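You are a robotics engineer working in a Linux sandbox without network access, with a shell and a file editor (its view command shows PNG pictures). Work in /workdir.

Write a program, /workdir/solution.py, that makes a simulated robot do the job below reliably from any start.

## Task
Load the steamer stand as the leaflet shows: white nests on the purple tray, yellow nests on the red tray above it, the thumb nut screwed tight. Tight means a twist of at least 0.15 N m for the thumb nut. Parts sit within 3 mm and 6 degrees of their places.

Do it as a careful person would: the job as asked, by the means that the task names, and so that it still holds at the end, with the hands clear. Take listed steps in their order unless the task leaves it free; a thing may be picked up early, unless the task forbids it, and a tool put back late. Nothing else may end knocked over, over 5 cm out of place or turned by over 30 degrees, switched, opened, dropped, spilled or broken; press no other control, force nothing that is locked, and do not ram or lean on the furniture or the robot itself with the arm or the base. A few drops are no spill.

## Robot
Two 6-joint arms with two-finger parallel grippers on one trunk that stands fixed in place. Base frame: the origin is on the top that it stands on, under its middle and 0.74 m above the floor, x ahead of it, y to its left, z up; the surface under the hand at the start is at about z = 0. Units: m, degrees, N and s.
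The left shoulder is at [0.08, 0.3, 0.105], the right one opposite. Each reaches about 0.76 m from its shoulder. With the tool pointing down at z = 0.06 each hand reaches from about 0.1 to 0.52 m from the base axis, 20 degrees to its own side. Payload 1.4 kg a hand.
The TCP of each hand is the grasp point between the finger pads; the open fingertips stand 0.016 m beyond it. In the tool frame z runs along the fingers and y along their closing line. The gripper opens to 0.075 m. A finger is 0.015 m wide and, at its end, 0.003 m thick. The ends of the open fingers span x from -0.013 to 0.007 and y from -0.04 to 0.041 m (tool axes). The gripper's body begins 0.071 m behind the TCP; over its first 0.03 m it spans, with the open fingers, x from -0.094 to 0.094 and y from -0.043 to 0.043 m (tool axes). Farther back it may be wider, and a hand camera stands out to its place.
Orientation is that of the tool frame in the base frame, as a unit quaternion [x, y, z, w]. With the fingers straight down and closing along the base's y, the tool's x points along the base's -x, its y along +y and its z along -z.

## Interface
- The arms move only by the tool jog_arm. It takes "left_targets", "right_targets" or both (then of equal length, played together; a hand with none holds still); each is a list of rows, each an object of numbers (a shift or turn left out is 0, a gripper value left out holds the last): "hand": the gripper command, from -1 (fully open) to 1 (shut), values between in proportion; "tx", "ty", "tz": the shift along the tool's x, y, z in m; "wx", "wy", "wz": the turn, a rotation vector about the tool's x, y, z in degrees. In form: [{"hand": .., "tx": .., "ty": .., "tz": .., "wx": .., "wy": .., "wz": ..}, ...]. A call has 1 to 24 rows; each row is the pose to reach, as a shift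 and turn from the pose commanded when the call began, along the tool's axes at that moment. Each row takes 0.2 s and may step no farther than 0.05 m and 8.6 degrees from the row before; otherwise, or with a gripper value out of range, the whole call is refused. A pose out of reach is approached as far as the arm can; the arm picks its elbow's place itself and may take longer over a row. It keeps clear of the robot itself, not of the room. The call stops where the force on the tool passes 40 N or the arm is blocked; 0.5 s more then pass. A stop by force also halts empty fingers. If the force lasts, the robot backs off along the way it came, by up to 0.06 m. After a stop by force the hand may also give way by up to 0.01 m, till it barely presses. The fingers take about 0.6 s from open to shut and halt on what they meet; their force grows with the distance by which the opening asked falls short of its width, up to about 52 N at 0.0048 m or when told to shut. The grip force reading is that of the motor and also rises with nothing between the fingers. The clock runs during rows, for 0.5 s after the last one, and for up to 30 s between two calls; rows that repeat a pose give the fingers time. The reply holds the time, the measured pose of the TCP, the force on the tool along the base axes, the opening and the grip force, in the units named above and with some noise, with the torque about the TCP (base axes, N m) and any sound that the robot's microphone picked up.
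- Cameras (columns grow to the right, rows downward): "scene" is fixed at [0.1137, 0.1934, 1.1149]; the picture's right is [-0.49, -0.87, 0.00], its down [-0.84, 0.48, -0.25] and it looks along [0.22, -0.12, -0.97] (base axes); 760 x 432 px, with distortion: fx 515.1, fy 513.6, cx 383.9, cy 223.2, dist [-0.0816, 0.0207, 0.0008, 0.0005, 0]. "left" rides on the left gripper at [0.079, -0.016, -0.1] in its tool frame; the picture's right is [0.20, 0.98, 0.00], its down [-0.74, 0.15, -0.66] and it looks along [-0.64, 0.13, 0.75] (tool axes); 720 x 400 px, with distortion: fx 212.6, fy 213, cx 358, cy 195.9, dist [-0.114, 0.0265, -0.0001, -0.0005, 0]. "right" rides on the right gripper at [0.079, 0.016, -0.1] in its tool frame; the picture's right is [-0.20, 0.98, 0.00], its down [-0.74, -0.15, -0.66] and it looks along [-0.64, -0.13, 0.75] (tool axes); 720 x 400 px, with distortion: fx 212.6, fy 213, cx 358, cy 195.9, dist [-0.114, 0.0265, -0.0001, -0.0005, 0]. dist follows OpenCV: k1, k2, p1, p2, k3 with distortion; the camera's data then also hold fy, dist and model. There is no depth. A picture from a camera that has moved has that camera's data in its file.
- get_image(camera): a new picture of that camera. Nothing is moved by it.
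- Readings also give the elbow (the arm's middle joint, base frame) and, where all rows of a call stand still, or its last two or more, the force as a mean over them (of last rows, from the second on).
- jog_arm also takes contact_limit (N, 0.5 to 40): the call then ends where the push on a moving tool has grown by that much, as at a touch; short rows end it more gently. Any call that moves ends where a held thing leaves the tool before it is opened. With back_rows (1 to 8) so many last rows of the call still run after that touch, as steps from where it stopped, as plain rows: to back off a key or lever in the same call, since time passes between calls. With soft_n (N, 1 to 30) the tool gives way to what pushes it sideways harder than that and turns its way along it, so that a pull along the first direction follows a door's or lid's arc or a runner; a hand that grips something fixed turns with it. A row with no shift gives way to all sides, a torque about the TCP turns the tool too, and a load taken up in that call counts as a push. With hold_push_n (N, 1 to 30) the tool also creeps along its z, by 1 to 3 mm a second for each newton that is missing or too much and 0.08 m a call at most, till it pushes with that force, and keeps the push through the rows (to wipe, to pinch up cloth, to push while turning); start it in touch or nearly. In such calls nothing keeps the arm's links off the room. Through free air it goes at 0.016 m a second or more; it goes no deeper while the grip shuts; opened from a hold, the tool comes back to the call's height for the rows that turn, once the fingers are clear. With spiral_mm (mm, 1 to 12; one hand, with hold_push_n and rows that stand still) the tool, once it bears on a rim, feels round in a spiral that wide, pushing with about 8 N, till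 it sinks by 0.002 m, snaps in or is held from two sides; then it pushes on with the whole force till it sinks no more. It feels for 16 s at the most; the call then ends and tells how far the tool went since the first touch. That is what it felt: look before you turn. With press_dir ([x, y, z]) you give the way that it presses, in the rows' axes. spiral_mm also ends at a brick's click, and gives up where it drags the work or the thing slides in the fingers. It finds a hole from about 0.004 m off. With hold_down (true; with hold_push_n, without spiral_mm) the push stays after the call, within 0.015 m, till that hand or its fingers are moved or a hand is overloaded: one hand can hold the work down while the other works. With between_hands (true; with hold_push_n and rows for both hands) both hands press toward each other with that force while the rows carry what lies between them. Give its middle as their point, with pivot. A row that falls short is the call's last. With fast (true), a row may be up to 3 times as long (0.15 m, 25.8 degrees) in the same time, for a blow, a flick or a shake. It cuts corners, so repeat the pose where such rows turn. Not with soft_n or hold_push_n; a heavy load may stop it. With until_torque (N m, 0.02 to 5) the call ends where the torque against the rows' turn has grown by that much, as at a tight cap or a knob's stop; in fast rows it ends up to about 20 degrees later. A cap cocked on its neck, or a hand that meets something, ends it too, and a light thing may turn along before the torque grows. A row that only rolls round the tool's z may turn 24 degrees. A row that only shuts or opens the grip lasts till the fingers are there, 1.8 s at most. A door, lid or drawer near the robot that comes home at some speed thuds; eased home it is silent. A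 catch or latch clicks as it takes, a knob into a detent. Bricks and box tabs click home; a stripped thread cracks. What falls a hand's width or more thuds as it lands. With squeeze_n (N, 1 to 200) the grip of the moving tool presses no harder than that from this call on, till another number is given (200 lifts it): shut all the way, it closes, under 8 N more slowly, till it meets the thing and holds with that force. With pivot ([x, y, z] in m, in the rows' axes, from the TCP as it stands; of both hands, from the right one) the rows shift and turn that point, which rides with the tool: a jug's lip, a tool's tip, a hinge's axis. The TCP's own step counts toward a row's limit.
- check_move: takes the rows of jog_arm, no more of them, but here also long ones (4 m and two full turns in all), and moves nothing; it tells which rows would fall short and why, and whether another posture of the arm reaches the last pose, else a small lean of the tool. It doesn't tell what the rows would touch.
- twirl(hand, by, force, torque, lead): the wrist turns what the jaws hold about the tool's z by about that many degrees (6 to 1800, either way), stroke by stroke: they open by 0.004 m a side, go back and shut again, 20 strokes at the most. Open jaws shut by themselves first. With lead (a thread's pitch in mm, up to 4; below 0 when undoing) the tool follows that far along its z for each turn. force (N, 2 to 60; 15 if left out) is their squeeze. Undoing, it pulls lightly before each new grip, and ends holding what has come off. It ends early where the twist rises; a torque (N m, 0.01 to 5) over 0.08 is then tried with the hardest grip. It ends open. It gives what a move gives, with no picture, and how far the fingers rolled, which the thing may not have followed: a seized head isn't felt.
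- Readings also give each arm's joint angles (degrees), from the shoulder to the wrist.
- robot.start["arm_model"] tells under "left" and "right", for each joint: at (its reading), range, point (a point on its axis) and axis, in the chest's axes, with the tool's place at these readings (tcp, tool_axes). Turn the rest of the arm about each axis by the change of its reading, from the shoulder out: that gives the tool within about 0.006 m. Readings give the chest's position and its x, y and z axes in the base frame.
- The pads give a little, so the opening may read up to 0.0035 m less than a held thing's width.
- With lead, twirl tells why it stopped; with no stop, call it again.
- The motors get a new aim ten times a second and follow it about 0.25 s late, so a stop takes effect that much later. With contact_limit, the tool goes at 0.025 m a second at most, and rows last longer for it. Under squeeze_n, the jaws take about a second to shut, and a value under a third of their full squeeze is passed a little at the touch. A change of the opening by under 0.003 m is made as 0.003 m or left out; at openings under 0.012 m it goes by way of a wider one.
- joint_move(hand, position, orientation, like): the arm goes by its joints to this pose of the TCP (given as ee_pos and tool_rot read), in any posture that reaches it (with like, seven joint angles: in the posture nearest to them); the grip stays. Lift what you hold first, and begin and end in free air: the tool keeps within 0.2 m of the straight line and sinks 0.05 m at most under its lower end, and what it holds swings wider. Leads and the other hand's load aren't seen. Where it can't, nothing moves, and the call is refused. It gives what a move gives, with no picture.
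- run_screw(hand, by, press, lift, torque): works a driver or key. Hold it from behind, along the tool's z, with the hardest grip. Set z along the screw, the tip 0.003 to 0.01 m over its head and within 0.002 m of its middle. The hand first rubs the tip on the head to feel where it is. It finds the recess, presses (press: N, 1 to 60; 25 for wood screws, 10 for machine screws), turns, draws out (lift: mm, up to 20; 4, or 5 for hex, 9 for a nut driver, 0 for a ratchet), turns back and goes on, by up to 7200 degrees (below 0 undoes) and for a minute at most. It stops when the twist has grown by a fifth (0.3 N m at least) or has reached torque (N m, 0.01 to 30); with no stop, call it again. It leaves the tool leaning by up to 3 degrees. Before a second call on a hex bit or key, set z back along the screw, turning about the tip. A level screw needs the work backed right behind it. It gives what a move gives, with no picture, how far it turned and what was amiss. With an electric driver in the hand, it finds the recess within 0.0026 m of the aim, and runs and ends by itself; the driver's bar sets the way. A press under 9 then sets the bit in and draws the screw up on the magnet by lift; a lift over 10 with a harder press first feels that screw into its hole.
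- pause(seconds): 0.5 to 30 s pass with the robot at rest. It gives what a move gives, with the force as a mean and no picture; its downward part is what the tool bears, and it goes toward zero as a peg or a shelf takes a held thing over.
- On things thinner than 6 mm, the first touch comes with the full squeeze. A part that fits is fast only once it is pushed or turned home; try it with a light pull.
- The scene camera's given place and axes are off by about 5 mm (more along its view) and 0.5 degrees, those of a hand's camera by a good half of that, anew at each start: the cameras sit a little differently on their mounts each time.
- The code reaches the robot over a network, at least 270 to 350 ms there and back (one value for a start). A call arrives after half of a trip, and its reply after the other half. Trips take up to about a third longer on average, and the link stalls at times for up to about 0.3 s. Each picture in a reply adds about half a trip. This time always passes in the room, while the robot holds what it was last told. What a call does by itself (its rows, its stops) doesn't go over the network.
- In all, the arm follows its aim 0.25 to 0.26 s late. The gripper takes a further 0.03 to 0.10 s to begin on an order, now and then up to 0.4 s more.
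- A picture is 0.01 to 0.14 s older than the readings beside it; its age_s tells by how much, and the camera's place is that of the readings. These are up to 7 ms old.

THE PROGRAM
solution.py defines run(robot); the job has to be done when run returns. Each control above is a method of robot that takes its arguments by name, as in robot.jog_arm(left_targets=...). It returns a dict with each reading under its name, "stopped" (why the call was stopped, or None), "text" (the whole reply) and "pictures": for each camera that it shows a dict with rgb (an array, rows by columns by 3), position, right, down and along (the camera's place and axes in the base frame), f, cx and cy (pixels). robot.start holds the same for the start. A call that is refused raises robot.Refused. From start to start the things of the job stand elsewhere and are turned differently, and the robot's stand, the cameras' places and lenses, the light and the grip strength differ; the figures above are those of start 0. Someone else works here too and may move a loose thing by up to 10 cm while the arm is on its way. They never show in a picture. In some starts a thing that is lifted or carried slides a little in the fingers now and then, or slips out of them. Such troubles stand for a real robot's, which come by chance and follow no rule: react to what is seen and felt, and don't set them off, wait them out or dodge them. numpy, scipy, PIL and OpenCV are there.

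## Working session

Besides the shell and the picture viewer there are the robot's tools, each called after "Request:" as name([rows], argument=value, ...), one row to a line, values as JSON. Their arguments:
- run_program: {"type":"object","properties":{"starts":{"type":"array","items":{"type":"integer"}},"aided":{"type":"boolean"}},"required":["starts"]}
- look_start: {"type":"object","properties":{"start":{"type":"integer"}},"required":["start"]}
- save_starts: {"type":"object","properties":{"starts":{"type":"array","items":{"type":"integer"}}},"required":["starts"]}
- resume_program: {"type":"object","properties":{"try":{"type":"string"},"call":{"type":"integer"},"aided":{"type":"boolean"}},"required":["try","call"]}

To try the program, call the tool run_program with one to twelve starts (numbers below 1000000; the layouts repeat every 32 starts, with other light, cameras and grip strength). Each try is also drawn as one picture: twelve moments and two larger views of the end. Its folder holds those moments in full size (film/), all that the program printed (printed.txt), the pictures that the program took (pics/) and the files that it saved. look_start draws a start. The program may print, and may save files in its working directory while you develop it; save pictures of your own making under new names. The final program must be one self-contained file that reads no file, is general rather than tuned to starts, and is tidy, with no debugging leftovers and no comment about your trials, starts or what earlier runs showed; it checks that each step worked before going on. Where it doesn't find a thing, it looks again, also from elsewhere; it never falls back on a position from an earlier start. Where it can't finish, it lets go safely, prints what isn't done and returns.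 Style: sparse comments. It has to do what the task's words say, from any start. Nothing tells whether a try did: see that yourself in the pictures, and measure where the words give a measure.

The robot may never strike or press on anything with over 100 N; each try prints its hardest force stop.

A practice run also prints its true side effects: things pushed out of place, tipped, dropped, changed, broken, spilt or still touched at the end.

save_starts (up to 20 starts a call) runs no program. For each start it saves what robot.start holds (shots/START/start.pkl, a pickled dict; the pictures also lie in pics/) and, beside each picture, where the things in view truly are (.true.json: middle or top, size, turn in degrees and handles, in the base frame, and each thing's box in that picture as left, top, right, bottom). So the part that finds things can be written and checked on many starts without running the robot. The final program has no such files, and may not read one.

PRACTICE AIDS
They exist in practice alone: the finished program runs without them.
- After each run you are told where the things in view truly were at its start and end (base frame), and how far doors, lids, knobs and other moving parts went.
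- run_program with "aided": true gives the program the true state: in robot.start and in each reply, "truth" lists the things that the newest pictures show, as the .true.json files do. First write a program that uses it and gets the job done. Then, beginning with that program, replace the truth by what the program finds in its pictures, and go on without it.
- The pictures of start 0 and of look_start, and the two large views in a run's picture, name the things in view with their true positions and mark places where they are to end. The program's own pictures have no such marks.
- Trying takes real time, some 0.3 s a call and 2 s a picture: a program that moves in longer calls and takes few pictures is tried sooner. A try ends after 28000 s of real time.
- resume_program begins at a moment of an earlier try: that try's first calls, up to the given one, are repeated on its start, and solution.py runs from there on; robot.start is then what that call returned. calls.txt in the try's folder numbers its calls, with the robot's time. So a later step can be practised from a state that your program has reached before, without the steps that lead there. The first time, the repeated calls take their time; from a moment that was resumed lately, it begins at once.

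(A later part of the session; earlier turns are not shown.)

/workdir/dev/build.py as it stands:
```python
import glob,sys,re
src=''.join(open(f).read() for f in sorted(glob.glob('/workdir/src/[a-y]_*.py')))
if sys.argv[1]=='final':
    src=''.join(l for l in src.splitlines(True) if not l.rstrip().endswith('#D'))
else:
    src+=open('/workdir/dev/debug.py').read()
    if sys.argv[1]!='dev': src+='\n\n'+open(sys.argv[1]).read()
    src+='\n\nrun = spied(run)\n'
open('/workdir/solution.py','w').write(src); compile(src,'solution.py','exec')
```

```bash
cd /workdir && python dev/build.py dev
```

```text
(no output)
```

Request:
run_program(starts=[0,1,2,4,5,6,7,8,9,10,15,21], aided=true)

```text
start 0: the program ran to its end; ended at 470 s after 222 calls; force stops 0; side effects: none; picture: runs/020_start0/film.png
truly, at the start (base frame, m): steamer stand middle [0.321, 0.129, 0.074], turned -85.0 degrees; purple lined steaming tray middle [0.339, 0.401, 0.025], turned -82.0 degrees; white noodle nest middle [0.138, 0.166, 0.009], turned -73.0 degrees; white noodle nest middle [0.494, 0.116, 0.009], turned -37.0 degrees; white noodle nest middle [0.524, 0.337, 0.009], turned 63.0 degrees; white noodle nest middle [0.613, 0.425, 0.009], turned 100.0 degrees; red lined steaming tray middle [0.266, -0.128, 0.025], turned 50.0 degrees; yellow noodle nest middle [0.46, -0.027, 0.009], turned -132.0 degrees; yellow noodle nest middle [0.506, -0.279, 0.009], turned -162.0 degrees; yellow noodle nest middle [0.472, -0.192, 0.009], turned -67.0 degrees; yellow noodle nest middle [0.609, -0.218, 0.009], turned -69.0 degrees; thumb nut middle [0.183, 0.264, 0.012], turned -162.0 degrees; plunger cap middle [0.375, 0.56, 0.011], turned 90.0 degrees; steamer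 leaflet middle [0.678, 0.122, 0.133], turned -89.0 degrees; stiff dough ball middle [0.265, 0.595, 0.023], turned 90.0 degrees; plunger peg middle [0.375, 0.635, 0.053], turned 90.0 degrees
truly, at the end (base frame, m): steamer stand middle [0.321, 0.129, 0.074], turned -85.0 degrees; purple lined steaming tray middle [0.321, 0.129, 0.057], turned -173.0 degrees; white noodle nest middle [0.138, 0.166, 0.009], turned -73.0 degrees; white noodle nest middle [0.329, 0.071, 0.047], turned -68.0 degrees; white noodle nest middle [0.379, 0.136, 0.047], turned 26.0 degrees; white noodle nest middle [0.314, 0.185, 0.047], turned 19.0 degrees; red lined steaming tray middle [0.266, -0.128, 0.025], turned 50.0 degrees; yellow noodle nest middle [0.46, -0.027, 0.009], turned -132.0 degrees; yellow noodle nest middle [0.506, -0.279, 0.009], turned -162.0 degrees; yellow noodle nest middle [0.472, -0.192, 0.009], turned -67.0 degrees; yellow noodle nest middle [0.609, -0.218, 0.009], turned -69.0 degrees; thumb nut middle [0.183, 0.264, 0.012], turned -162.0 degrees; stiff dough ball middle [0.265, 0.595, 0.023], turned 90.0 degrees; stiff dough ball middle [0.265, 0.655, 0.023], turned 90.0 degrees; stiff dough ball middle [0.265, 0.715, 0.023], turned 90.0 degrees; plunger peg middle [0.375, 0.635, 0.053], turned 90.0 degrees
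the white nest is not to be seen
the white nest is not to be seen
the white nest is not to be seen
the white nest is not to be seen
no way to bring the white nest to its place
no way to bring the white nest to its place
no way to bring the white nest to its place
no way to bring the white nest to its place
no way to bring the white nest to its place
no way to bring the white nest to its place
Not done: the white nest is not in place; the red tray is not in place; the yellow nest is not in place; the thumb nut is not in place; the thumb nut is not tight

start 1: the program ran to its end; ended at 1317 s after 589 calls; force stops 0; side effects: none; picture: runs/020_start1/film.png
truly, at the start (base frame, m): steamer stand middle [0.317, 0.025, 0.074], turned 3.0 degrees; purple lined steaming tray middle [0.251, 0.265, 0.025], turned 178.0 degrees; white noodle nest middle [0.432, 0.354, 0.009], turned 74.0 degrees; white noodle nest middle [0.459, 0.132, 0.009], turned -50.0 degrees; white noodle nest middle [0.423, 0.254, 0.009], turned 168.0 degrees; white noodle nest middle [0.535, 0.333, 0.009], turned -76.0 degrees; red lined steaming tray middle [0.248, -0.286, 0.025], turned -115.0 degrees; yellow noodle nest middle [0.436, -0.136, 0.009], turned -164.0 degrees; yellow noodle nest middle [0.594, -0.264, 0.009], turned 110.0 degrees; yellow noodle nest middle [0.478, -0.265, 0.009], turned -64.0 degrees; yellow noodle nest middle [0.561, -0.371, 0.009], turned -170.0 degrees; thumb nut middle [0.105, 0.018, 0.012], turned 106.0 degrees; plunger cap middle [0.325, 0.46, 0.011], turned 90.0 degrees; plunger peg middle [0.325, 0.535, 0.053], turned 90.0 degrees; stiff dough ball middle [0.215, 0.495, 0.023], turned 90.0 degrees; pale plunger bar middle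 [0.435, 0.59, 0.008], turned -91.0 degrees
truly, at the end (base frame, m): purple lined steaming tray middle [0.317, 0.026, 0.057], turned -174.0 degrees; red lined steaming tray middle [0.318, 0.026, 0.107], turned -87.0 degrees; yellow noodle nest middle [0.375, 0.03, 0.097], turned -135.0 degrees; yellow noodle nest middle [0.261, 0.022, 0.097], turned 124.0 degrees; yellow noodle nest middle [0.322, -0.032, 0.097], turned 23.0 degrees; yellow noodle nest middle [0.315, 0.083, 0.097], turned -74.0 degrees; thumb nut middle [0.317, 0.025, 0.144], turned 149.0 degrees; stiff dough ball middle [0.215, 0.555, 0.023], turned 90.0 degrees; stiff dough ball middle [0.215, 0.495, 0.023], turned 90.0 degrees; stiff dough ball middle [0.215, 0.615, 0.023], turned 90.0 degrees; plunger peg middle [0.325, 0.535, 0.053], turned 90.0 degrees; plunger cap middle [0.325, 0.46, 0.011], turned 90.0 degrees; knurled collar middle [0.325, 0.625, 0.007], turned 90.0 degrees
the thumb nut is not to be seen
the thumb nut is not to be seen
the red tray is not to be seen
The stand is loaded and the thumb nut is tight.

start 2: the program ran to its end; ended at 1150 s after 555 calls; force stops 0; side effects: none; picture: runs/020_start2/film.png
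truly, at the start (base frame, m): steamer stand middle [0.179, -0.017, 0.074], turned -54.0 degrees; purple lined steaming tray middle [0.336, 0.234, 0.025], turned 1.0 degrees; white noodle nest middle [0.499, -0.033, 0.009], turned 83.0 degrees; white noodle nest middle [0.352, 0.03, 0.009], turned -54.0 degrees; white noodle nest middle [0.638, 0.26, 0.009], turned 45.0 degrees; white noodle nest middle [0.49, 0.075, 0.009], turned 114.0 degrees; red lined steaming tray middle [0.236, -0.343, 0.025], turned -173.0 degrees; yellow noodle nest middle [0.457, -0.207, 0.009], turned -28.0 degrees; yellow noodle nest middle [0.41, -0.117, 0.009], turned 8.0 degrees; yellow noodle nest middle [0.49, -0.311, 0.009], turned -166.0 degrees; yellow noodle nest middle [0.426, -0.501, 0.009], turned 138.0 degrees; thumb nut middle [0.215, -0.187, 0.012], turned -77.0 degrees; plunger cap middle [0.375, 0.41, 0.011], turned 90.0 degrees; plunger peg middle [0.375, 0.485, 0.053], turned 90.0 degrees; stiff dough ball middle [0.265, 0.445, 0.023], turned 90.0 degrees; stiff dough ball middle [0.265, 0.505, 0.023], turned 90.0 degrees
truly, at the end (base frame, m): steamer stand middle [0.179, -0.017, 0.074], turned -55.0 degrees; purple lined steaming tray middle [0.179, -0.018, 0.057], turned -55.0 degrees; white noodle nest middle [0.21, -0.066, 0.047], turned 170.0 degrees; white noodle nest middle [0.226, 0.016, 0.047], turned -29.0 degrees; white noodle nest middle [0.145, 0.03, 0.047], turned -14.0 degrees; white noodle nest middle [0.131, -0.051, 0.047], turned 138.0 degrees; red lined steaming tray middle [0.179, -0.017, 0.107], turned -55.0 degrees; yellow noodle nest middle [0.133, -0.049, 0.097], turned 8.0 degrees; yellow noodle nest middle [0.227, 0.017, 0.097],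 turned 43.0 degrees; yellow noodle nest middle [0.213, -0.063, 0.097], turned -65.0 degrees; yellow noodle nest middle [0.146, 0.032, 0.097], turned -82.0 degrees; thumb nut middle [0.179, -0.017, 0.144], turned -118.0 degrees; plunger peg middle [0.375, 0.485, 0.053], turned 90.0 degrees; plunger cap middle [0.375, 0.41, 0.011], turned 90.0 degrees
The stand is loaded and the thumb nut is tight.

start 4: the program ran to its end; ended at 408 s after 147 calls; force stops 0; side effects: none; picture: runs/020_start4/film.png
truly, at the start (base frame, m): steamer stand middle [0.361, 0.082, 0.074], turned 138.0 degrees; purple lined steaming tray middle [0.425, 0.348, 0.025], turned 25.0 degrees; white noodle nest middle [0.467, -0.039, 0.009], turned 5.0 degrees; white noodle nest middle [0.572, 0.079, 0.009], turned 75.0 degrees; white noodle nest middle [0.547, 0.203, 0.009], turned 99.0 degrees; white noodle nest middle [0.657, 0.167, 0.009], turned -171.0 degrees; red lined steaming tray middle [0.13, -0.098, 0.025], turned -44.0 degrees; yellow noodle nest middle [0.29, 0.211, 0.009], turned -104.0 degrees; yellow noodle nest middle [0.372, -0.334, 0.009], turned -68.0 degrees; yellow noodle nest middle [0.326, -0.178, 0.009], turned 127.0 degrees; yellow noodle nest middle [0.252, -0.275, 0.009], turned -136.0 degrees; thumb nut middle [0.28, -0.011, 0.012], turned -95.0 degrees; stiff dough ball middle [0.643, 0.481, 0.023], turned 45.0 degrees; plunger cap middle [0.697, 0.378, 0.011], turned 45.0 degrees; steamer leaflet middle [0.602, -0.122, 0.133], turned -135.0 degrees; stiff dough ball middle [0.686, 0.523, 0.023], turned 45.0 degrees
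truly, at the end (base frame, m): steamer stand middle [0.361, 0.082, 0.074], turned 138.0 degrees; purple lined steaming tray middle [0.425, 0.348, 0.025], turned 25.0 degrees; white noodle nest middle [0.467, -0.039, 0.009], turned 5.0 degrees; white noodle nest middle [0.572, 0.079, 0.009], turned 75.0 degrees; white noodle nest middle [0.547, 0.203, 0.009], turned 99.0 degrees; white noodle nest middle [0.657, 0.167, 0.009], turned -171.0 degrees; red lined steaming tray middle [0.13, -0.098, 0.025], turned -44.0 degrees; yellow noodle nest middle [0.29, 0.211, 0.009], turned -104.0 degrees; yellow noodle nest middle [0.372, -0.334, 0.009], turned -68.0 degrees; yellow noodle nest middle [0.326, -0.178, 0.009], turned 127.0 degrees; yellow noodle nest middle [0.252, -0.275, 0.009], turned -136.0 degrees; thumb nut middle [0.28, -0.011, 0.012], turned -95.0 degrees
no way to bring the purple tray to its place
no way to bring the purple tray to its place
no way to bring the purple tray to its place
no way to bring the purple tray to its place
no way to bring the purple tray to its place
no way to bring the purple tray to its place
no way to bring the purple tray to its place
no way to bring the purple tray to its place
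Not done: the purple tray is not in place; the white nest is not in place; the red tray is not in place; the yellow nest is not in place; the thumb nut is not in place; the thumb nut is not tight

start 5: the program ran to its end; ended at 401 s after 185 calls; force stops 0; side effects: none; picture: runs/020_start5/film.png
truly, at the start (base frame, m): steamer stand middle [0.34, -0.251, 0.074], turned -81.0 degrees; purple lined steaming tray middle [0.229, -0.017, 0.025], turned -99.0 degrees; white noodle nest middle [0.485, -0.203, 0.009], turned 89.0 degrees; white noodle nest middle [0.409, -0.035, 0.009], turned 53.0 degrees; white noodle nest middle [0.506, -0.014, 0.009], turned 118.0 degrees; white noodle nest middle [0.444, 0.095, 0.009], turned 144.0 degrees; red lined steaming tray middle [0.171, -0.526, 0.025], turned 118.0 degrees; yellow noodle nest middle [0.504, -0.317, 0.009], turned 91.0 degrees; yellow noodle nest middle [0.425, -0.441, 0.009], turned 90.0 degrees; yellow noodle nest middle [0.56, -0.552, 0.009], turned 138.0 degrees; yellow noodle nest middle [0.464, -0.607, 0.009], turned -43.0 degrees; thumb nut middle [0.17, -0.273, 0.012], turned 117.0 degrees; plunger peg middle [0.375, 0.285, 0.053], turned 90.0 degrees; plunger cap middle [0.375, 0.21, 0.011], turned 90.0 degrees; knurled collar middle [0.375, 0.375, 0.007], turned 90.0 degrees; pale plunger bar middle [0.485, 0.34, 0.008], turned -91.0 degrees
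truly, at the end (base frame, m): steamer stand middle [0.343, -0.268, 0.074], turned -81.0 degrees; purple lined steaming tray middle [0.187, -0.075, 0.025], turned -116.0 degrees; white noodle nest middle [0.485, -0.203, 0.009], turned 89.0 degrees; white noodle nest middle [0.409, -0.035, 0.009], turned 53.0 degrees; white noodle nest middle [0.506, -0.014, 0.009], turned 118.0 degrees; white noodle nest middle [0.444, 0.095, 0.009], turned 144.0 degrees; red lined steaming tray middle [0.111, -0.591, 0.025], turned 118.0 degrees; yellow noodle nest middle [0.504, -0.317, 0.009], turned 91.0 degrees; yellow noodle nest middle [0.425, -0.441, 0.009], turned 90.0 degrees; yellow noodle nest middle [0.56, -0.552, 0.009], turned 138.0 degrees; yellow noodle nest middle [0.464, -0.607, 0.009], turned -43.0 degrees; thumb nut middle [0.17, -0.273, 0.012], turned 117.0 degrees; stiff dough ball middle [0.265, 0.365, 0.023], turned 90.0 degrees; stiff dough ball middle [0.265, 0.305, 0.023], turned 90.0 degrees
the white nest is not to be seen
the stand has moved
the stand has moved
the purple tray is not seen in the hand
the purple tray is not seen in the hand
the purple tray is not seen in the hand
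the purple tray is not seen in the hand
the purple tray is not seen in the hand
the purple tray is not seen in the hand
Not done: the purple tray is not in place; the white nest is not in place; the red tray is not in place; the yellow nest is not in place; the thumb nut is not in place; the thumb nut is not tight

start 6: the program ran to its end; ended at 1200 s after 583 calls; force stops 0; side effects: none; picture: runs/020_start6/film.png
truly, at the start (base frame, m): steamer stand middle [0.351, -0.212, 0.074], turned -89.0 degrees; purple lined steaming tray middle [0.199, 0.044, 0.025], turned 69.0 degrees; white noodle nest middle [0.483, -0.225, 0.009], turned 92.0 degrees; white noodle nest middle [0.463, -0.075, 0.009], turned 131.0 degrees; white noodle nest middle [0.388, 0.054, 0.009], turned -156.0 degrees; white noodle nest middle [0.563, 0.127, 0.009], turned -159.0 degrees; red lined steaming tray middle [0.235, -0.488, 0.025], turned -75.0 degrees; yellow noodle nest middle [0.416, -0.411, 0.009], turned 151.0 degrees; yellow noodle nest middle [0.17, -0.285, 0.009], turned 19.0 degrees; yellow noodle nest middle [0.439, -0.568, 0.009], turned 164.0 degrees; yellow noodle nest middle [0.646, -0.532, 0.009], turned 0.0 degrees; thumb nut middle [0.24, -0.325, 0.012], turned 90.0 degrees; plunger peg middle [0.375, 0.285, 0.053], turned 90.0 degrees; plunger cap middle [0.375, 0.21, 0.011], turned 90.0 degrees; knurled collar middle [0.375, 0.375, 0.007], turned 90.0 degrees; pale plunger bar middle [0.485, 0.34, 0.008], turned -91.0 degrees
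truly, at the end (base frame, m): steamer stand middle [0.351, -0.212, 0.074], turned -89.0 degrees; purple lined steaming tray middle [0.351, -0.211, 0.057], turned 2.0 degrees; white noodle nest middle [0.354, -0.27, 0.047], turned 1.0 degrees; white noodle nest middle [0.409, -0.209, 0.047], turned 86.0 degrees; white noodle nest middle [0.294, -0.214, 0.047], turned 162.0 degrees; white noodle nest middle [0.35, -0.154, 0.047], turned 140.0 degrees; red lined steaming tray middle [0.351, -0.211, 0.107], turned 1.0 degrees; yellow noodle nest middle [0.35, -0.153, 0.097], turned -140.0 degrees; yellow noodle nest middle [0.353, -0.27, 0.097], turned -71.0 degrees; yellow noodle nest middle [0.409, -0.21, 0.097], turned -154.0 degrees; yellow noodle nest middle [0.293, -0.212, 0.097], turned 32.0 degrees; thumb nut middle [0.351, -0.212, 0.144], turned 33.0 degrees; six-sided die ring middle [0.27, 0.67, 0.018], turned -90.0 degrees; stiff dough ball middle [0.265, 0.365, 0.023], turned 90.0 degrees; stiff dough ball middle [0.265, 0.305, 0.023], turned 90.0 degrees; stiff dough ball middle [0.265, 0.245, 0.023], turned 90.0 degrees
the right arm stopped: stopped in row 6 (right hand): the held thing left the tool; the commanded pose is now the measured one
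the yellow nest has slipped out of the hand
the right arm stopped: right hand out of reach, approached as far as the arm can
the right arm stopped: right hand out of reach, approached as far as the arm can
the right arm stopped: right hand out of reach, approached as far as the arm can
The stand is loaded and the thumb nut is tight.

start 7: the program ran to its end; ended at 1092 s after 495 calls; force stops 0; side effects: none; picture: runs/020_start7/film.png
truly, at the start (base frame, m): steamer stand middle [0.345, 0.135, 0.074], turned -91.0 degrees; purple lined steaming tray middle [0.264, 0.367, 0.025], turned -25.0 degrees; white noodle nest middle [0.489, 0.299, 0.009], turned -20.0 degrees; white noodle nest middle [0.465, 0.397, 0.009], turned 111.0 degrees; white noodle nest middle [0.47, 0.526, 0.009], turned -125.0 degrees; white noodle nest middle [0.583, 0.439, 0.009], turned 146.0 degrees; red lined steaming tray middle [0.208, -0.094, 0.025], turned 161.0 degrees; yellow noodle nest middle [0.531, 0.13, 0.009], turned 82.0 degrees; yellow noodle nest middle [0.398, -0.038, 0.009], turned 110.0 degrees; yellow noodle nest middle [0.41, -0.127, 0.009], turned -98.0 degrees; yellow noodle nest middle [0.646, -0.15, 0.009], turned -68.0 degrees; thumb nut middle [0.151, 0.073, 0.012], turned -25.0 degrees; steamer leaflet middle [0.678, 0.156, 0.133], turned -90.0 degrees; plunger cap middle [0.375, 0.61, 0.011], turned 90.0 degrees; stiff dough ball middle [0.265, 0.645, 0.023], turned 90.0 degrees; plunger peg middle [0.375, 0.685, 0.053], turned 90.0 degrees
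truly, at the end (base frame, m): purple lined steaming tray middle [0.345, 0.135, 0.057], turned -95.0 degrees; red lined steaming tray middle [0.345, 0.135, 0.107], turned 176.0 degrees; yellow noodle nest middle [0.349, 0.192, 0.097], turned 79.0 degrees; yellow noodle nest middle [0.404, 0.131, 0.097], turned 117.0 degrees; yellow noodle nest middle [0.341, 0.079, 0.097], turned -76.0 degrees; yellow noodle nest middle [0.287, 0.14, 0.097], turned -91.0 degrees; thumb nut middle [0.345, 0.135, 0.144], turned -6.0 degrees; stiff dough ball middle [0.265, 0.645, 0.023], turned 90.0 degrees; stiff dough ball middle [0.265, 0.705, 0.023], turned 90.0 degrees; plunger cap middle [0.375, 0.61, 0.011], turned 90.0 degrees; plunger peg middle [0.375, 0.685, 0.053], turned 90.0 degrees
The stand is loaded and the thumb nut is tight.

start 8: the program ran to its end; ended at 1202 s after 548 calls; force stops 0; side effects: none; picture: runs/020_start8/film.png
truly, at the start (base frame, m): steamer stand middle [0.319, -0.144, 0.074], turned -89.0 degrees; purple lined steaming tray middle [0.229, 0.114, 0.025], turned 20.0 degrees; white noodle nest middle [0.467, -0.006, 0.009], turned 6.0 degrees; white noodle nest middle [0.408, 0.194, 0.009], turned -83.0 degrees; white noodle nest middle [0.49, 0.1, 0.009], turned 151.0 degrees; white noodle nest middle [0.506, 0.229, 0.009], turned 7.0 degrees; red lined steaming tray middle [0.268, -0.444, 0.025], turned 150.0 degrees; yellow noodle nest middle [0.466, -0.376, 0.009], turned 64.0 degrees; yellow noodle nest middle [0.49, -0.191, 0.009], turned 59.0 degrees; yellow noodle nest middle [0.614, -0.428, 0.009], turned -88.0 degrees; yellow noodle nest middle [0.583, -0.551, 0.009], turned -84.0 degrees; thumb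 nut middle [0.247, -0.268, 0.012], turned 65.0 degrees; plunger cap middle [0.375, 0.31, 0.011], turned 90.0 degrees; plunger peg middle [0.375, 0.385, 0.053], turned 90.0 degrees; stiff dough ball middle [0.265, 0.345, 0.023], turned 90.0 degrees; stiff dough ball middle [0.265, 0.405, 0.023], turned 90.0 degrees
truly, at the end (base frame, m): steamer stand middle [0.319, -0.144, 0.074], turned -89.0 degrees; purple lined steaming tray middle [0.319, -0.144, 0.057], turned 2.0 degrees; white noodle nest middle [0.378, -0.143, 0.047], turned -37.0 degrees; white noodle nest middle [0.317, -0.087, 0.047], turned -145.0 degrees; white noodle nest middle [0.323, -0.203, 0.047], turned -172.0 degrees; white noodle nest middle [0.261, -0.147, 0.047], turned 9.0 degrees; red lined steaming tray middle [0.319, -0.144, 0.107], turned -178.0 degrees; yellow noodle nest middle [0.378, -0.143, 0.097], turned 102.0 degrees; yellow noodle nest middle [0.318, -0.087, 0.097], turned 90.0 degrees; yellow noodle nest middle [0.26, -0.146, 0.097], turned -41.0 degrees; yellow noodle nest middle [0.321, -0.203, 0.097], turned 24.0 degrees; thumb nut middle [0.319, -0.144, 0.144], turned 16.0 degrees; stiff dough ball middle [0.265, 0.465, 0.023], turned 90.0 degrees; stiff dough ball middle [0.265, 0.405, 0.023], turned 90.0 degrees; stiff dough ball middle [0.265, 0.345, 0.023], turned 90.0 degrees; six-sided die ring middle [0.27, 0.77, 0.018], turned -90.0 degrees
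the thumb nut is not to be seen
The stand is loaded and the thumb nut is tight.

start 9: the program ran to its end; ended at 1409 s after 635 calls; force stops 0; side effects: none; picture: runs/020_start9/film.png
truly, at the start (base frame, m): steamer stand middle [0.345, -0.186, 0.074], turned -95.0 degrees; purple lined steaming tray middle [0.217, 0.05, 0.025], turned -71.0 degrees; white noodle nest middle [0.495, -0.18, 0.009], turned 90.0 degrees; white noodle nest middle [0.503, -0.097, 0.009], turned 2.0 degrees; white noodle nest middle [0.444, 0.048, 0.009], turned 166.0 degrees; white noodle nest middle [0.636, 0.047, 0.009], turned 177.0 degrees; red lined steaming tray middle [0.224, -0.488, 0.025], turned 171.0 degrees; yellow noodle nest middle [0.515, -0.275, 0.009], turned -123.0 degrees; yellow noodle nest middle [0.495, -0.368, 0.009], turned 130.0 degrees; yellow noodle nest middle [0.427, -0.51, 0.009], turned 157.0 degrees; yellow noodle nest middle [0.554, -0.61, 0.009], turned -107.0 degrees; thumb nut middle [0.335, -0.322, 0.012], turned 159.0 degrees; plunger peg middle [0.375, 0.285, 0.053], turned 90.0 degrees; plunger cap middle [0.375, 0.21, 0.011], turned 90.0 degrees; knurled collar middle [0.375, 0.375, 0.007], turned 90.0 degrees; pale plunger bar middle [0.485, 0.34, 0.008], turned -91.0 degrees
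truly, at the end (base frame, m): steamer stand middle [0.345, -0.186, 0.074], turned -95.0 degrees; purple lined steaming tray middle [0.345, -0.186, 0.057], turned -96.0 degrees; white noodle nest middle [0.402, -0.192, 0.047], turned 40.0 degrees; white noodle nest middle [0.339, -0.245, 0.047], turned -174.0 degrees; white noodle nest middle [0.287, -0.181, 0.047], turned 127.0 degrees; white noodle nest middle [0.35, -0.127, 0.047], turned 137.0 degrees; red lined steaming tray middle [0.344, -0.186, 0.107], turned -96.0 degrees; yellow noodle nest middle [0.401, -0.192, 0.097], turned -129.0 degrees; yellow noodle nest middle [0.338, -0.242, 0.097], turned -175.0 degrees; yellow noodle nest middle [0.35, -0.128, 0.097], turned -129.0 degrees; yellow noodle nest middle [0.288, -0.179, 0.097], turned -70.0 degrees; thumb nut middle [0.345, -0.186, 0.144], turned 77.0 degrees; six-sided die ring middle [0.27, 0.67, 0.018], turned -90.0 degrees; stiff dough ball middle [0.265, 0.365, 0.023], turned 90.0 degrees; stiff dough ball middle [0.265, 0.305, 0.023], turned 90.0 degrees; stiff dough ball middle [0.265, 0.245, 0.023], turned 90.0 degrees
the thumb nut is not to be seen
the thumb nut is not to be seen
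the thumb nut is not to be seen
the thumb nut is not to be seen
the thumb nut is not to be seen
the thumb nut is not to be seen
the thumb nut is not to be seen
The stand is loaded and the thumb nut is tight.

start 10: the program ran to its end; ended at 809 s after 394 calls; force stops 0; side effects: none; picture: runs/020_start10/film.png
truly, at the start (base frame, m): steamer stand middle [0.337, -0.213, 0.074], turned -73.0 degrees; purple lined steaming tray middle [0.284, 0.056, 0.025], turned 14.0 degrees; white noodle nest middle [0.519, -0.18, 0.009], turned 93.0 degrees; white noodle nest middle [0.506, -0.094, 0.009], turned 134.0 degrees; white noodle nest middle [0.502, 0.033, 0.009], turned 177.0 degrees; white noodle nest middle [0.588, 0.078, 0.009], turned -154.0 degrees; red lined steaming tray middle [0.216, -0.572, 0.025], turned 142.0 degrees; yellow noodle nest middle [0.493, -0.278, 0.009], turned -121.0 degrees; yellow noodle nest middle [0.449, -0.369, 0.009], turned 79.0 degrees; yellow noodle nest middle [0.428, -0.489, 0.009], turned 54.0 degrees; yellow noodle nest middle [0.505, -0.623, 0.009], turned 168.0 degrees; thumb nut middle [0.158, -0.307, 0.012], turned -156.0 degrees; plunger peg middle [0.375, 0.285, 0.053], turned 90.0 degrees; plunger cap middle [0.375, 0.21, 0.011], turned 90.0 degrees; knurled collar middle [0.375, 0.375, 0.007], turned 90.0 degrees; pale plunger bar middle [0.485, 0.34, 0.008], turned -91.0 degrees
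truly, at the end (base frame, m): steamer stand middle [0.337, -0.213, 0.074], turned -73.0 degrees; purple lined steaming tray middle [0.338, -0.212, 0.057], turned -73.0 degrees; white noodle nest middle [0.394, -0.195, 0.047], turned 41.0 degrees; white noodle nest middle [0.355, -0.269, 0.047], turned -29.0 degrees; white noodle nest middle [0.282, -0.23, 0.047], turned 179.0 degrees; white noodle nest middle [0.321, -0.157, 0.047], turned -167.0 degrees; red lined steaming tray middle [0.338, -0.213, 0.107], turned -164.0 degrees; yellow noodle nest middle [0.323, -0.156, 0.097], turned 98.0 degrees; yellow noodle nest middle [0.353, -0.268, 0.097], turned 47.0 degrees; yellow noodle nest middle [0.283, -0.23, 0.097], turned 99.0 degrees; yellow noodle nest middle [0.394, -0.196, 0.097], turned -135.0 degrees; thumb nut middle [0.158, -0.307, 0.012], turned -156.0 degrees; stiff dough ball middle [0.265, 0.365, 0.023], turned 90.0 degrees; stiff dough ball middle [0.265, 0.305, 0.023], turned 90.0 degrees; stiff dough ball middle [0.265, 0.245, 0.023], turned 90.0 degrees
the right arm stopped: right hand out of reach, approached as far as the arm can
the right arm stopped: right hand out of reach, approached as far as the arm can
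the right arm refused: it found no way there; nothing moved
the right arm refused: it found no way there; nothing moved
the right arm stopped: right hand out of reach, approached as far as the arm can
the right arm stopped: right hand out of reach, approached as far as the arm can
the right arm stopped: right hand out of reach, approached as far as the arm can
the right arm stopped: right hand out of reach, approached as far as the arm can
the right arm stopped: right hand out of reach, approached as far as the arm can
Not done: the thumb nut is not in place; the thumb nut is not tight

start 15: the program ran to its end; ended at 1186 s after 553 calls; force stops 0; side effects: none; picture: runs/020_start15/film.png
truly, at the start (base frame, m): steamer stand middle [0.349, 0.071, 0.074], turned -89.0 degrees; purple lined steaming tray middle [0.238, 0.325, 0.025], turned 99.0 degrees; white noodle nest middle [0.166, 0.077, 0.009], turned -69.0 degrees; white noodle nest middle [0.422, 0.284, 0.009], turned 137.0 degrees; white noodle nest middle [0.526, 0.254, 0.009], turned 87.0 degrees; white noodle nest middle [0.54, 0.351, 0.009], turned -168.0 degrees; red lined steaming tray middle [0.251, -0.176, 0.025], turned -177.0 degrees; yellow noodle nest middle [0.499, 0.053, 0.009], turned -153.0 degrees; yellow noodle nest middle [0.513, -0.054, 0.009], turned 121.0 degrees; yellow noodle nest middle [0.474, -0.201, 0.009], turned -17.0 degrees; yellow noodle nest middle [0.63, -0.246, 0.009], turned 48.0 degrees; thumb nut middle [0.144, -0.02, 0.012], turned 77.0 degrees; plunger cap middle [0.375, 0.51, 0.011], turned 90.0 degrees; stiff dough ball middle [0.265, 0.545, 0.023], turned 90.0 degrees; plunger peg middle [0.375, 0.585, 0.053], turned 90.0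 degrees; stiff dough ball middle [0.265, 0.605, 0.023], turned 90.0 degrees
truly, at the end (base frame, m): purple lined steaming tray middle [0.349, 0.071, 0.057], turned 87.0 degrees; red lined steaming tray middle [0.348, 0.071, 0.107], turned 180.0 degrees; yellow noodle nest middle [0.407, 0.071, 0.097], turned -148.0 degrees; yellow noodle nest middle [0.35, 0.13, 0.097], turned 165.0 degrees; yellow noodle nest middle [0.349, 0.014, 0.097], turned 43.0 degrees; yellow noodle nest middle [0.29, 0.07, 0.097], turned 11.0 degrees; thumb nut middle [0.348, 0.071, 0.144], turned 86.0 degrees; stiff dough ball middle [0.265, 0.545, 0.023], turned 90.0 degrees; stiff dough ball middle [0.265, 0.605, 0.023], turned 90.0 degrees; stiff dough ball middle [0.265, 0.665, 0.023], turned 90.0 degrees; plunger peg middle [0.375, 0.585, 0.053], turned 90.0 degrees; plunger cap middle [0.375, 0.51, 0.011], turned 90.0 degrees
The stand is loaded and the thumb nut is tight.

start 21: the program ran to its end; ended at 475 s after 215 calls; force stops 0; side effects: none; picture: runs/020_start21/film.png
truly, at the start (base frame, m): steamer stand middle [0.21, -0.198, 0.074], turned 84.0 degrees; purple lined steaming tray middle [0.201, 0.067, 0.025], turned -121.0 degrees; white noodle nest middle [0.377, -0.152, 0.009], turned -21.0 degrees; white noodle nest middle [0.455, -0.037, 0.009], turned -23.0 degrees; white noodle nest middle [0.415, 0.047, 0.009], turned 170.0 degrees; white noodle nest middle [0.427, 0.175, 0.009], turned 131.0 degrees; red lined steaming tray middle [0.181, -0.496, 0.025], turned 164.0 degrees; yellow noodle nest middle [0.469, -0.176, 0.009], turned 168.0 degrees; yellow noodle nest middle [0.414, -0.401, 0.009], turned -7.0 degrees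; yellow noodle nest middle [0.414, -0.261, 0.009], turned 175.0 degrees; thumb nut middle [0.322, -0.326, 0.012], turned -20.0 degrees; plunger peg middle [0.325, 0.335, 0.053], turned 90.0 degrees; plunger cap middle [0.325, 0.26, 0.011], turned 90.0 degrees; pale plunger bar middle [0.435, 0.39, 0.008], turned -91.0 degrees; knurled collar middle [0.325, 0.425, 0.007], turned 90.0 degrees; stiff dough ball middle [0.215, 0.295, 0.023], turned 90.0 degrees
truly, at the end (base frame, m): steamer stand middle [0.21, -0.198, 0.074], turned 84.0 degrees; purple lined steaming tray middle [0.201, 0.067, 0.025], turned -121.0 degrees; white noodle nest middle [0.377, -0.152, 0.009], turned -21.0 degrees; white noodle nest middle [0.455, -0.037, 0.009], turned -23.0 degrees; white noodle nest middle [0.415, 0.047, 0.009], turned 170.0 degrees; white noodle nest middle [0.427, 0.175, 0.009], turned 131.0 degrees; red lined steaming tray middle [0.181, -0.496, 0.025], turned 164.0 degrees; yellow noodle nest middle [0.469, -0.176, 0.009], turned 168.0 degrees; yellow noodle nest middle [0.414, -0.401, 0.009], turned -7.0 degrees; yellow noodle nest middle [0.414, -0.261, 0.009], turned 175.0 degrees; yellow noodle nest middle [0.597, -0.466, 0.009], turned 54.0 degrees; thumb nut middle [0.322, -0.326, 0.012], turned -20.0 degrees; stiff dough ball middle [0.215, 0.295, 0.023], turned 90.0 degrees; knurled collar middle [0.325, 0.425, 0.007], turned 90.0 degrees
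the right camera did not see the trays
the right camera did not see the trays
the right camera did not see the trays
the right camera did not see the trays
the right camera did not see the trays
the right camera did not see the trays
the right camera did not see the trays
the right camera did not see the trays
Not done: the purple tray is not in place; the white nest is not in place; the red tray is not in place; the yellow nest is not in place; the thumb nut is not in place; the thumb nut is not tight
```

```bash
cd /workdir; cat > dev/n.sh <<'E'
#!/bin/bash
# n.sh run pattern : notes without the chatty lines
grep -vE "^ *[0-9.]+ #[0-9]+ +(match|settle|travel|hold|held)" runs/$1/notes.txt | cut -c1-${2:-220}
E
chmod +x dev/n.sh; grep -E "found|TROUBLE|chosen|plan" runs/020_start0/notes.txt | cut -c1-200 | sed -n '1,200p' | awk 'NR<14 || /white|TROUBLE/' | head -70
```

```text
  17.7 #7 found scene stand 1.00 TRUE [0.321, 0.129, 0.074] err [-1.  3.  0.] yaw -85/0 tilt 0
  17.7 #7 found scene purple 0.67 TRUE [0.339, 0.401, 0.025] err [1. 1. 0.] yaw -82/9 tilt 0
  17.7 #7 found scene red 0.67 TRUE [0.266, -0.128, 0.025] err [4. 4. 0.] yaw 50/51 tilt 0
  17.7 #7 found scene white 0.99 TRUE [0.138, 0.166, 0.009] err [4. 0. 0.] yaw -73/0 tilt 0
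  17.7 #7 found scene white 0.99 TRUE [0.524, 0.337, 0.009] err [0. 3. 0.] yaw 63/0 tilt 0
  17.7 #7 found scene white 0.98 TRUE [0.613, 0.425, 0.009] err [-1.  3.  0.] yaw 100/0 tilt 0
  17.7 #7 found scene white 0.96 TRUE [0.494, 0.116, 0.009] err [0. 2. 0.] yaw -37/0 tilt 0
  17.7 #7 found scene yellow 1.00 TRUE [0.609, -0.218, 0.009] err [1. 6. 0.] yaw -69/0 tilt 0
  17.7 #7 found scene yellow 1.00 TRUE [0.46, -0.027, 0.009] err [4. 3. 0.] yaw -132/0 tilt 0
  17.7 #7 found scene yellow 1.00 TRUE [0.472, -0.192, 0.009] err [2. 6. 0.] yaw -67/0 tilt 0
  17.7 #7 found scene yellow 1.00 TRUE [0.506, -0.279, 0.009] err [2. 7. 0.] yaw -162/0 tilt 0
  17.7 #7 found scene nut 0.96 TRUE [0.183, 0.264, 0.012] err [2. 1. 0.] yaw -162/0 tilt 0
  17.7 #8 found scene stand 1.00 TRUE [0.321, 0.129, 0.074] err [-1.  3.  0.] yaw -85/0 tilt 0
  17.7 #8 found scene white 0.99 TRUE [0.138, 0.166, 0.009] err [4. 0. 0.] yaw -73/0 tilt 0
  17.7 #8 found scene white 0.99 TRUE [0.524, 0.337, 0.009] err [0. 3. 0.] yaw 63/0 tilt 0
  17.7 #8 found scene white 0.98 TRUE [0.613, 0.425, 0.009] err [-1.  3.  0.] yaw 100/0 tilt 0
  17.7 #8 found scene white 0.96 TRUE [0.494, 0.116, 0.009] err [0. 2. 0.] yaw -37/0 tilt 0
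 123.2 #54 found scene white 1.00 TRUE [0.138, 0.166, 0.009] err [42. 34.  0.] yaw -73/0 tilt 0
 123.2 #54 found scene white 0.99 TRUE [0.494, 0.116, 0.009] err [44. 30.  0.] yaw -37/0 tilt 0
 123.2 #54 found scene white 0.99 TRUE [0.524, 0.337, 0.009] err [50. 33.  0.] yaw 63/0 tilt 0
 123.2 #54 found scene white 0.98 TRUE [0.613, 0.425, 0.009] err [53. 35.  0.] yaw 100/0 tilt 0
 238.2 #111 plan white [[4.1, 4.1, 4.0, 4.1], [4.2, 4.8, 1.9, 1.9], [4.4, 4.9, 3.1, 3.1], [6.7, 7.1, 5.0, 5.0]] [[8.7, 8.8, 9.2, 9.2], [6.9, 7.0, 7.4, 7.4], [7.6, 7.7, 8.1, 8.1], [9.2, 9.2, 9.7, 9.6]]
 238.2 #111 chosen white left tilt 35 cost 1.9 [0.54 0.15 0.  ] -> [0.28 0.18 0.04]
 253.8 #115 plan white [[4.1, 4.1, 4.0, 4.1], [0.2, 0.4, 1.2, 0.9], [4.4, 4.9, 3.1, 3.1], [6.7, 7.1, 4.9, 5.0]] [[8.7, 8.8, 9.2, 9.2], [6.1, 6.1, 6.6, 6.6], [7.6, 7.7, 8.1, 8.1], [9.2, 9.2, 9.7, 9.6]]
 253.8 #115 chosen white left tilt 10 cost 0.2 [0.46 0.12 0.  ] -> [0.3  0.07 0.04]
 290.6 #138 plan white [[4.3, 4.1, 4.1], [4.9, 3.1, 3.1], [7.1, 5.0, 5.0]] [[9.0, 9.2, 9.4], [7.9, 8.1, 8.3], [9.4, 9.7, 9.9]] 1 2
 290.6 #138 chosen white left tilt 45 cost 3.1 [0.57 0.37 0.  ] -> [0.23 0.12 0.04]
 297.8 #140 plan white [[4.3, 4.1, 4.1], [4.7, 1.7, 1.7], [11.5, 9.4, 9.5]] [[9.0, 9.2, 9.4], [7.0, 7.3, 7.5], [13.9, 14.2, 14.4]] 1 1
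 297.8 #140 chosen white left tilt 30 cost 1.7 [0.57 0.43 0.  ] -> [0.28 0.18 0.04]
 334.4 #162 plan white [[4.3, 4.2], [6.4, 4.4]] [[9.0, 9.4], [8.7, 9.2]] 1 1
 334.4 #162 chosen white left tilt 50 cost 4.4 [0.67 0.46 0.  ] -> [0.23 0.12 0.04]
 346.7 #167 TROUBLE the white nest is not to be seen ['    ~~~~~~~~~~~~~^^^^^^^^^^^^^^^^^^^^^^^^^^^^^^^^^^^^^^^^^^^', '    return self.confirm(arm, part, .02)', '  File "solution.py", line 1416, in co
 355.1 #170 found scene white 1.00 TRUE [0.314, 0.185, 0.047] err [ 50.  33. -38.] yaw 19/0 tilt 0
 355.1 #170 found scene white 1.00 TRUE [0.138, 0.166, 0.009] err [42. 34.  0.] yaw -73/0 tilt 0
 355.1 #170 plan white [[0.9, 1.1], [4.3, 4.2]] [[6.6, 7.1], [9.0, 9.4]] 0 0
 355.1 #170 chosen white left tilt -5 cost 0.9 [0.36 0.22 0.  ] -> [0.35 0.13 0.04]
 365.3 #174 TROUBLE the white nest is not to be seen ['    ~~~~~~~~~~~~~^^^^^^^^^^^^^^^^^^^^^^^^^^^^^^^^^^^^^^^^^^^', '    return self.confirm(arm, part, .02)', '  File "solution.py", line 1416, in co
 373.6 #177 found scene white 1.00 TRUE [0.138, 0.166, 0.009] err [42. 34.  0.] yaw -73/0 tilt 0
 373.6 #177 found scene white 0.99 TRUE [0.524, 0.337, 0.009] err [50. 33.  0.] yaw 63/0 tilt 0
 373.6 #177 plan white [[4.3, 4.2], [4.9, 3.2]] [[9.0, 9.4], [7.9, 8.3]] 1 1
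 373.6 #177 chosen white left tilt 45 cost 3.2 [0.57 0.37 0.  ] -> [0.23 0.12 0.04]
 383.5 #180 plan white [[4.3, 4.2], [0.7, 1.3]] [[9.0, 9.4], [6.4, 6.9]] 1 0
 383.5 #180 chosen white left tilt 10 cost 0.7 [ 0.49  0.34 -0.  ] -> [0.35 0.13 0.04]
 424.5 #203 plan white [[4.2]] [[9.4]] 0 0
 424.5 #203 chosen white left tilt 35 cost 4.2 [0.18 0.2  0.  ] -> [0.23 0.12 0.04]
 433.6 #207 TROUBLE the white nest is not to be seen ['    ~~~~~~~~~~~~~^^^^^^^^^^^^^^^^^^^^^^^^^^^^^^^^^^^^^^^^^^^', '    return self.confirm(arm, part, .02)', '  File "solution.py", line 1416, in co
 442.6 #210 found scene white 0.97 TRUE [0.379, 0.136, 0.047] err [ 57.  28. -38.] yaw 26/0 tilt 0
 442.6 #210 plan white [[0.9]] [[6.7]] 0 0
 442.6 #210 chosen white left tilt 5 cost 0.9 [0.44 0.16 0.  ] -> [0.23 0.12 0.04]
 453.1 #214 TROUBLE the white nest is not to be seen ['    ~~~~~~~~~~~~~^^^^^^^^^^^^^^^^^^^^^^^^^^^^^^^^^^^^^^^^^^^', '    return self.confirm(arm, part, .02)', '  File "solution.py", line 1416, in co
 461.5 #217 found scene white 0.64 TRUE [0.379, 0.136, 0.047] err [269. 206. -38.] yaw 26/0 tilt 0
 461.5 #217 plan white [[inf]] [[inf]] 0 0
 461.5 #217 TROUBLE no way to bring the white nest to its place ['                                                                              ~~~~~~~~~^^^^^^', '    return self.move(parts[i], seats[
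 461.5 #218 found scene white 0.64 TRUE [0.379, 0.136, 0.047] err [269. 206. -38.] yaw 26/0 tilt 0
 461.5 #218 plan white [[inf]] [[inf]] 0 0
 461.5 #218 TROUBLE no way to bring the white nest to its place ['                                                                              ~~~~~~~~~^^^^^^', '    return self.move(parts[i], seats[
 461.5 #219 found scene white 0.64 TRUE [0.379, 0.136, 0.047] err [269. 206. -38.] yaw 26/0 tilt 0
 461.5 #219 plan white [[inf]] [[inf]] 0 0
 461.5 #219 TROUBLE no way to bring the white nest to its place ['                                                                              ~~~~~~~~~^^^^^^', '    return self.move(parts[i], seats[
 461.5 #220 found scene white 0.64 TRUE [0.379, 0.136, 0.047] err [269. 206. -38.] yaw 26/0 tilt 0
 461.5 #220 plan white [[inf]] [[inf]] 0 0
 461.5 #220 TROUBLE no way to bring the white nest to its place ['                                                                              ~~~~~~~~~^^^^^^', '    return self.move(parts[i], seats[
 461.5 #221 found scene white 0.64 TRUE [0.379, 0.136, 0.047] err [269. 206. -38.] yaw 26/0 tilt 0
 461.5 #221 plan white [[inf]] [[inf]] 0 0
 461.5 #221 TROUBLE no way to bring the white nest to its place ['                                                                              ~~~~~~~~~^^^^^^', '    return self.move(parts[i], seats[
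 461.5 #222 found scene white 0.64 TRUE [0.379, 0.136, 0.047] err [269. 206. -38.] yaw 26/0 tilt 0
 461.5 #222 plan white [[inf]] [[inf]] 0 0
 461.5 #222 TROUBLE no way to bring the white nest to its place ['                                                                              ~~~~~~~~~^^^^^^', '    return self.move(parts[i], seats[
```

```bash
cd /workdir && awk '$1<124' runs/020_start0/notes.txt | grep -E "match|measured" | cut -c1-170
```

```text
  17.7 #8 match scene purple 289 318 [ 2.31  1.44 -6.28] [ 0.35 -0.29 -0.92] True
  17.7 #8 measured scene purple off 2.7 sightings 1 TRUE [0.339, 0.401, 0.025] err [-0.24 -1.06 -0.  ] yaw -82/8 tilt 0
  17.7 #8 match scene red 286 314 [ 0.12  0.81 -0.26] [ 0.2   0.24 -0.71] True
  17.7 #8 measured scene red off 6.0 sightings 1 TRUE [0.266, -0.128, 0.025] err [ 3.69 -0.92 -0.  ] yaw 50/50 tilt 0
  27.3 #11 match left purple 27 279 [-15.29   8.18  10.31] [-8.32 -4.51 -7.55] False
  27.3 #11 match left purple 238 273 [ 5.02 -0.53 -4.15] [ 0.16  1.08 -0.93] True
  27.3 #11 measured left purple off 93.3 sightings 2 TRUE [0.424, 0.438, 0.025] err [-53.95 -26.66   0.  ] yaw -84/8 tilt 0
  34.0 #14 match left purple 24 272 [-0.63  4.17  5.54] [ 3.41 -1.41  0.68] False
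  34.0 #14 match left purple 37 263 [-2.96  1.4   9.11] [-3.11  2.16 -1.91] False
  38.2 #17 match left purple 26 307 [-2.35 -0.03  3.45] [-0.69 -1.15  0.36] False
  38.2 #17 match left purple 221 250 [-10.38  -4.4   26.95] [ 0.62  0.41 -0.88] True
  38.2 #17 measured left purple off 37.4 sightings 1 TRUE [0.424, 0.438, 0.025] err [-51.92 -11.85   0.06] yaw -84/9 tilt 0
  44.8 #20 match left red 17 267 [-11.99  -4.26  -2.31] [-1.08  1.1  -4.22] False
  44.8 #20 match left red 174 226 [ 9.29 -0.11  5.68] [ 1.43  2.76 -2.22] True
  44.8 #20 measured left red off 91.0 sightings 1 TRUE [0.266, -0.128, 0.025] err [-23.63  -6.57  -0.05] yaw 50/52 tilt 0
  49.9 #23 match left red 225 276 [ 1.35 -0.8  -0.53] [ 0.69 -0.47  0.16] True
  49.9 #23 measured left red off 1.6 sightings 2 TRUE [0.266, -0.128, 0.025] err [-26.97  -7.3   -0.07] yaw 50/52 tilt 0
  55.9 #26 match left red 258 297 [-4.61 -6.83  2.75] [ 0.13  0.1  -0.05] True
  55.9 #26 measured left red off 8.2 sightings 3 TRUE [0.266, -0.128, 0.025] err [-24.48 -14.36  -0.01] yaw 50/52 tilt 0
  67.9 #30 match left purple 239 276 [ 1.54  1.19 -0.69] [-0.15 -0.32 -0.13] True
  67.9 #30 measured left purple off 1.9 sightings 2 TRUE [0.424, 0.438, 0.025] err [-41.11  -8.21   0.01] yaw -84/8 tilt 0
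  83.4 #35 match right red 24 270 [5.46 1.32 0.26] [-0.23  1.65  2.53] False
  83.4 #35 match right red 240 270 [-1.15 -1.8   0.24] [-2.22 -0.61 -1.83] True
  83.4 #35 measured right red off 29.2 sightings 4 TRUE [0.266, -0.128, 0.025] err [-20.88  -6.37   0.05] yaw 50/52 tilt 0
  89.0 #38 match right red 251 303 [ 3.17 -4.24  2.46] [-0.15 -0.07  0.54] True
  89.0 #38 measured right red off 5.3 sightings 5 TRUE [0.266, -0.128, 0.025] err [-21.86  -4.39   0.05] yaw 50/52 tilt 0
  98.6 #42 match right red 234 260 [5.23 0.07 3.45] [ 0.39 -0.53  0.15] True
  98.6 #42 measured right red off 5.2 sightings 6 TRUE [0.266, -0.128, 0.025] err [-21.68  -4.58   0.06] yaw 50/52 tilt 0
 103.5 #45 match right red 264 283 [ 1.72  0.22 -0.28] [-0.15 -0.4   0.02] True
 103.5 #45 measured right red off 1.7 sightings 7 TRUE [0.266, -0.128, 0.025] err [-21.76  -5.08   0.06] yaw 50/52 tilt 0
 109.6 #48 match right red 236 270 [ 0.73 -0.32  1.04] [-0.08 -0.15 -0.12] True
 109.6 #48 measured right red off 0.8 sightings 8 TRUE [0.266, -0.128, 0.025] err [-21.77  -4.72   0.05] yaw 50/52 tilt 0
 114.6 #51 match right red 283 306 [ 0.22  0.16 -0.42] [-0.07 -0.11 -0.16] True
 114.6 #51 measured right red off 0.3 sightings 9 TRUE [0.266, -0.128, 0.025] err [-22.1   -4.77   0.06] yaw 50/52 tilt 0
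```

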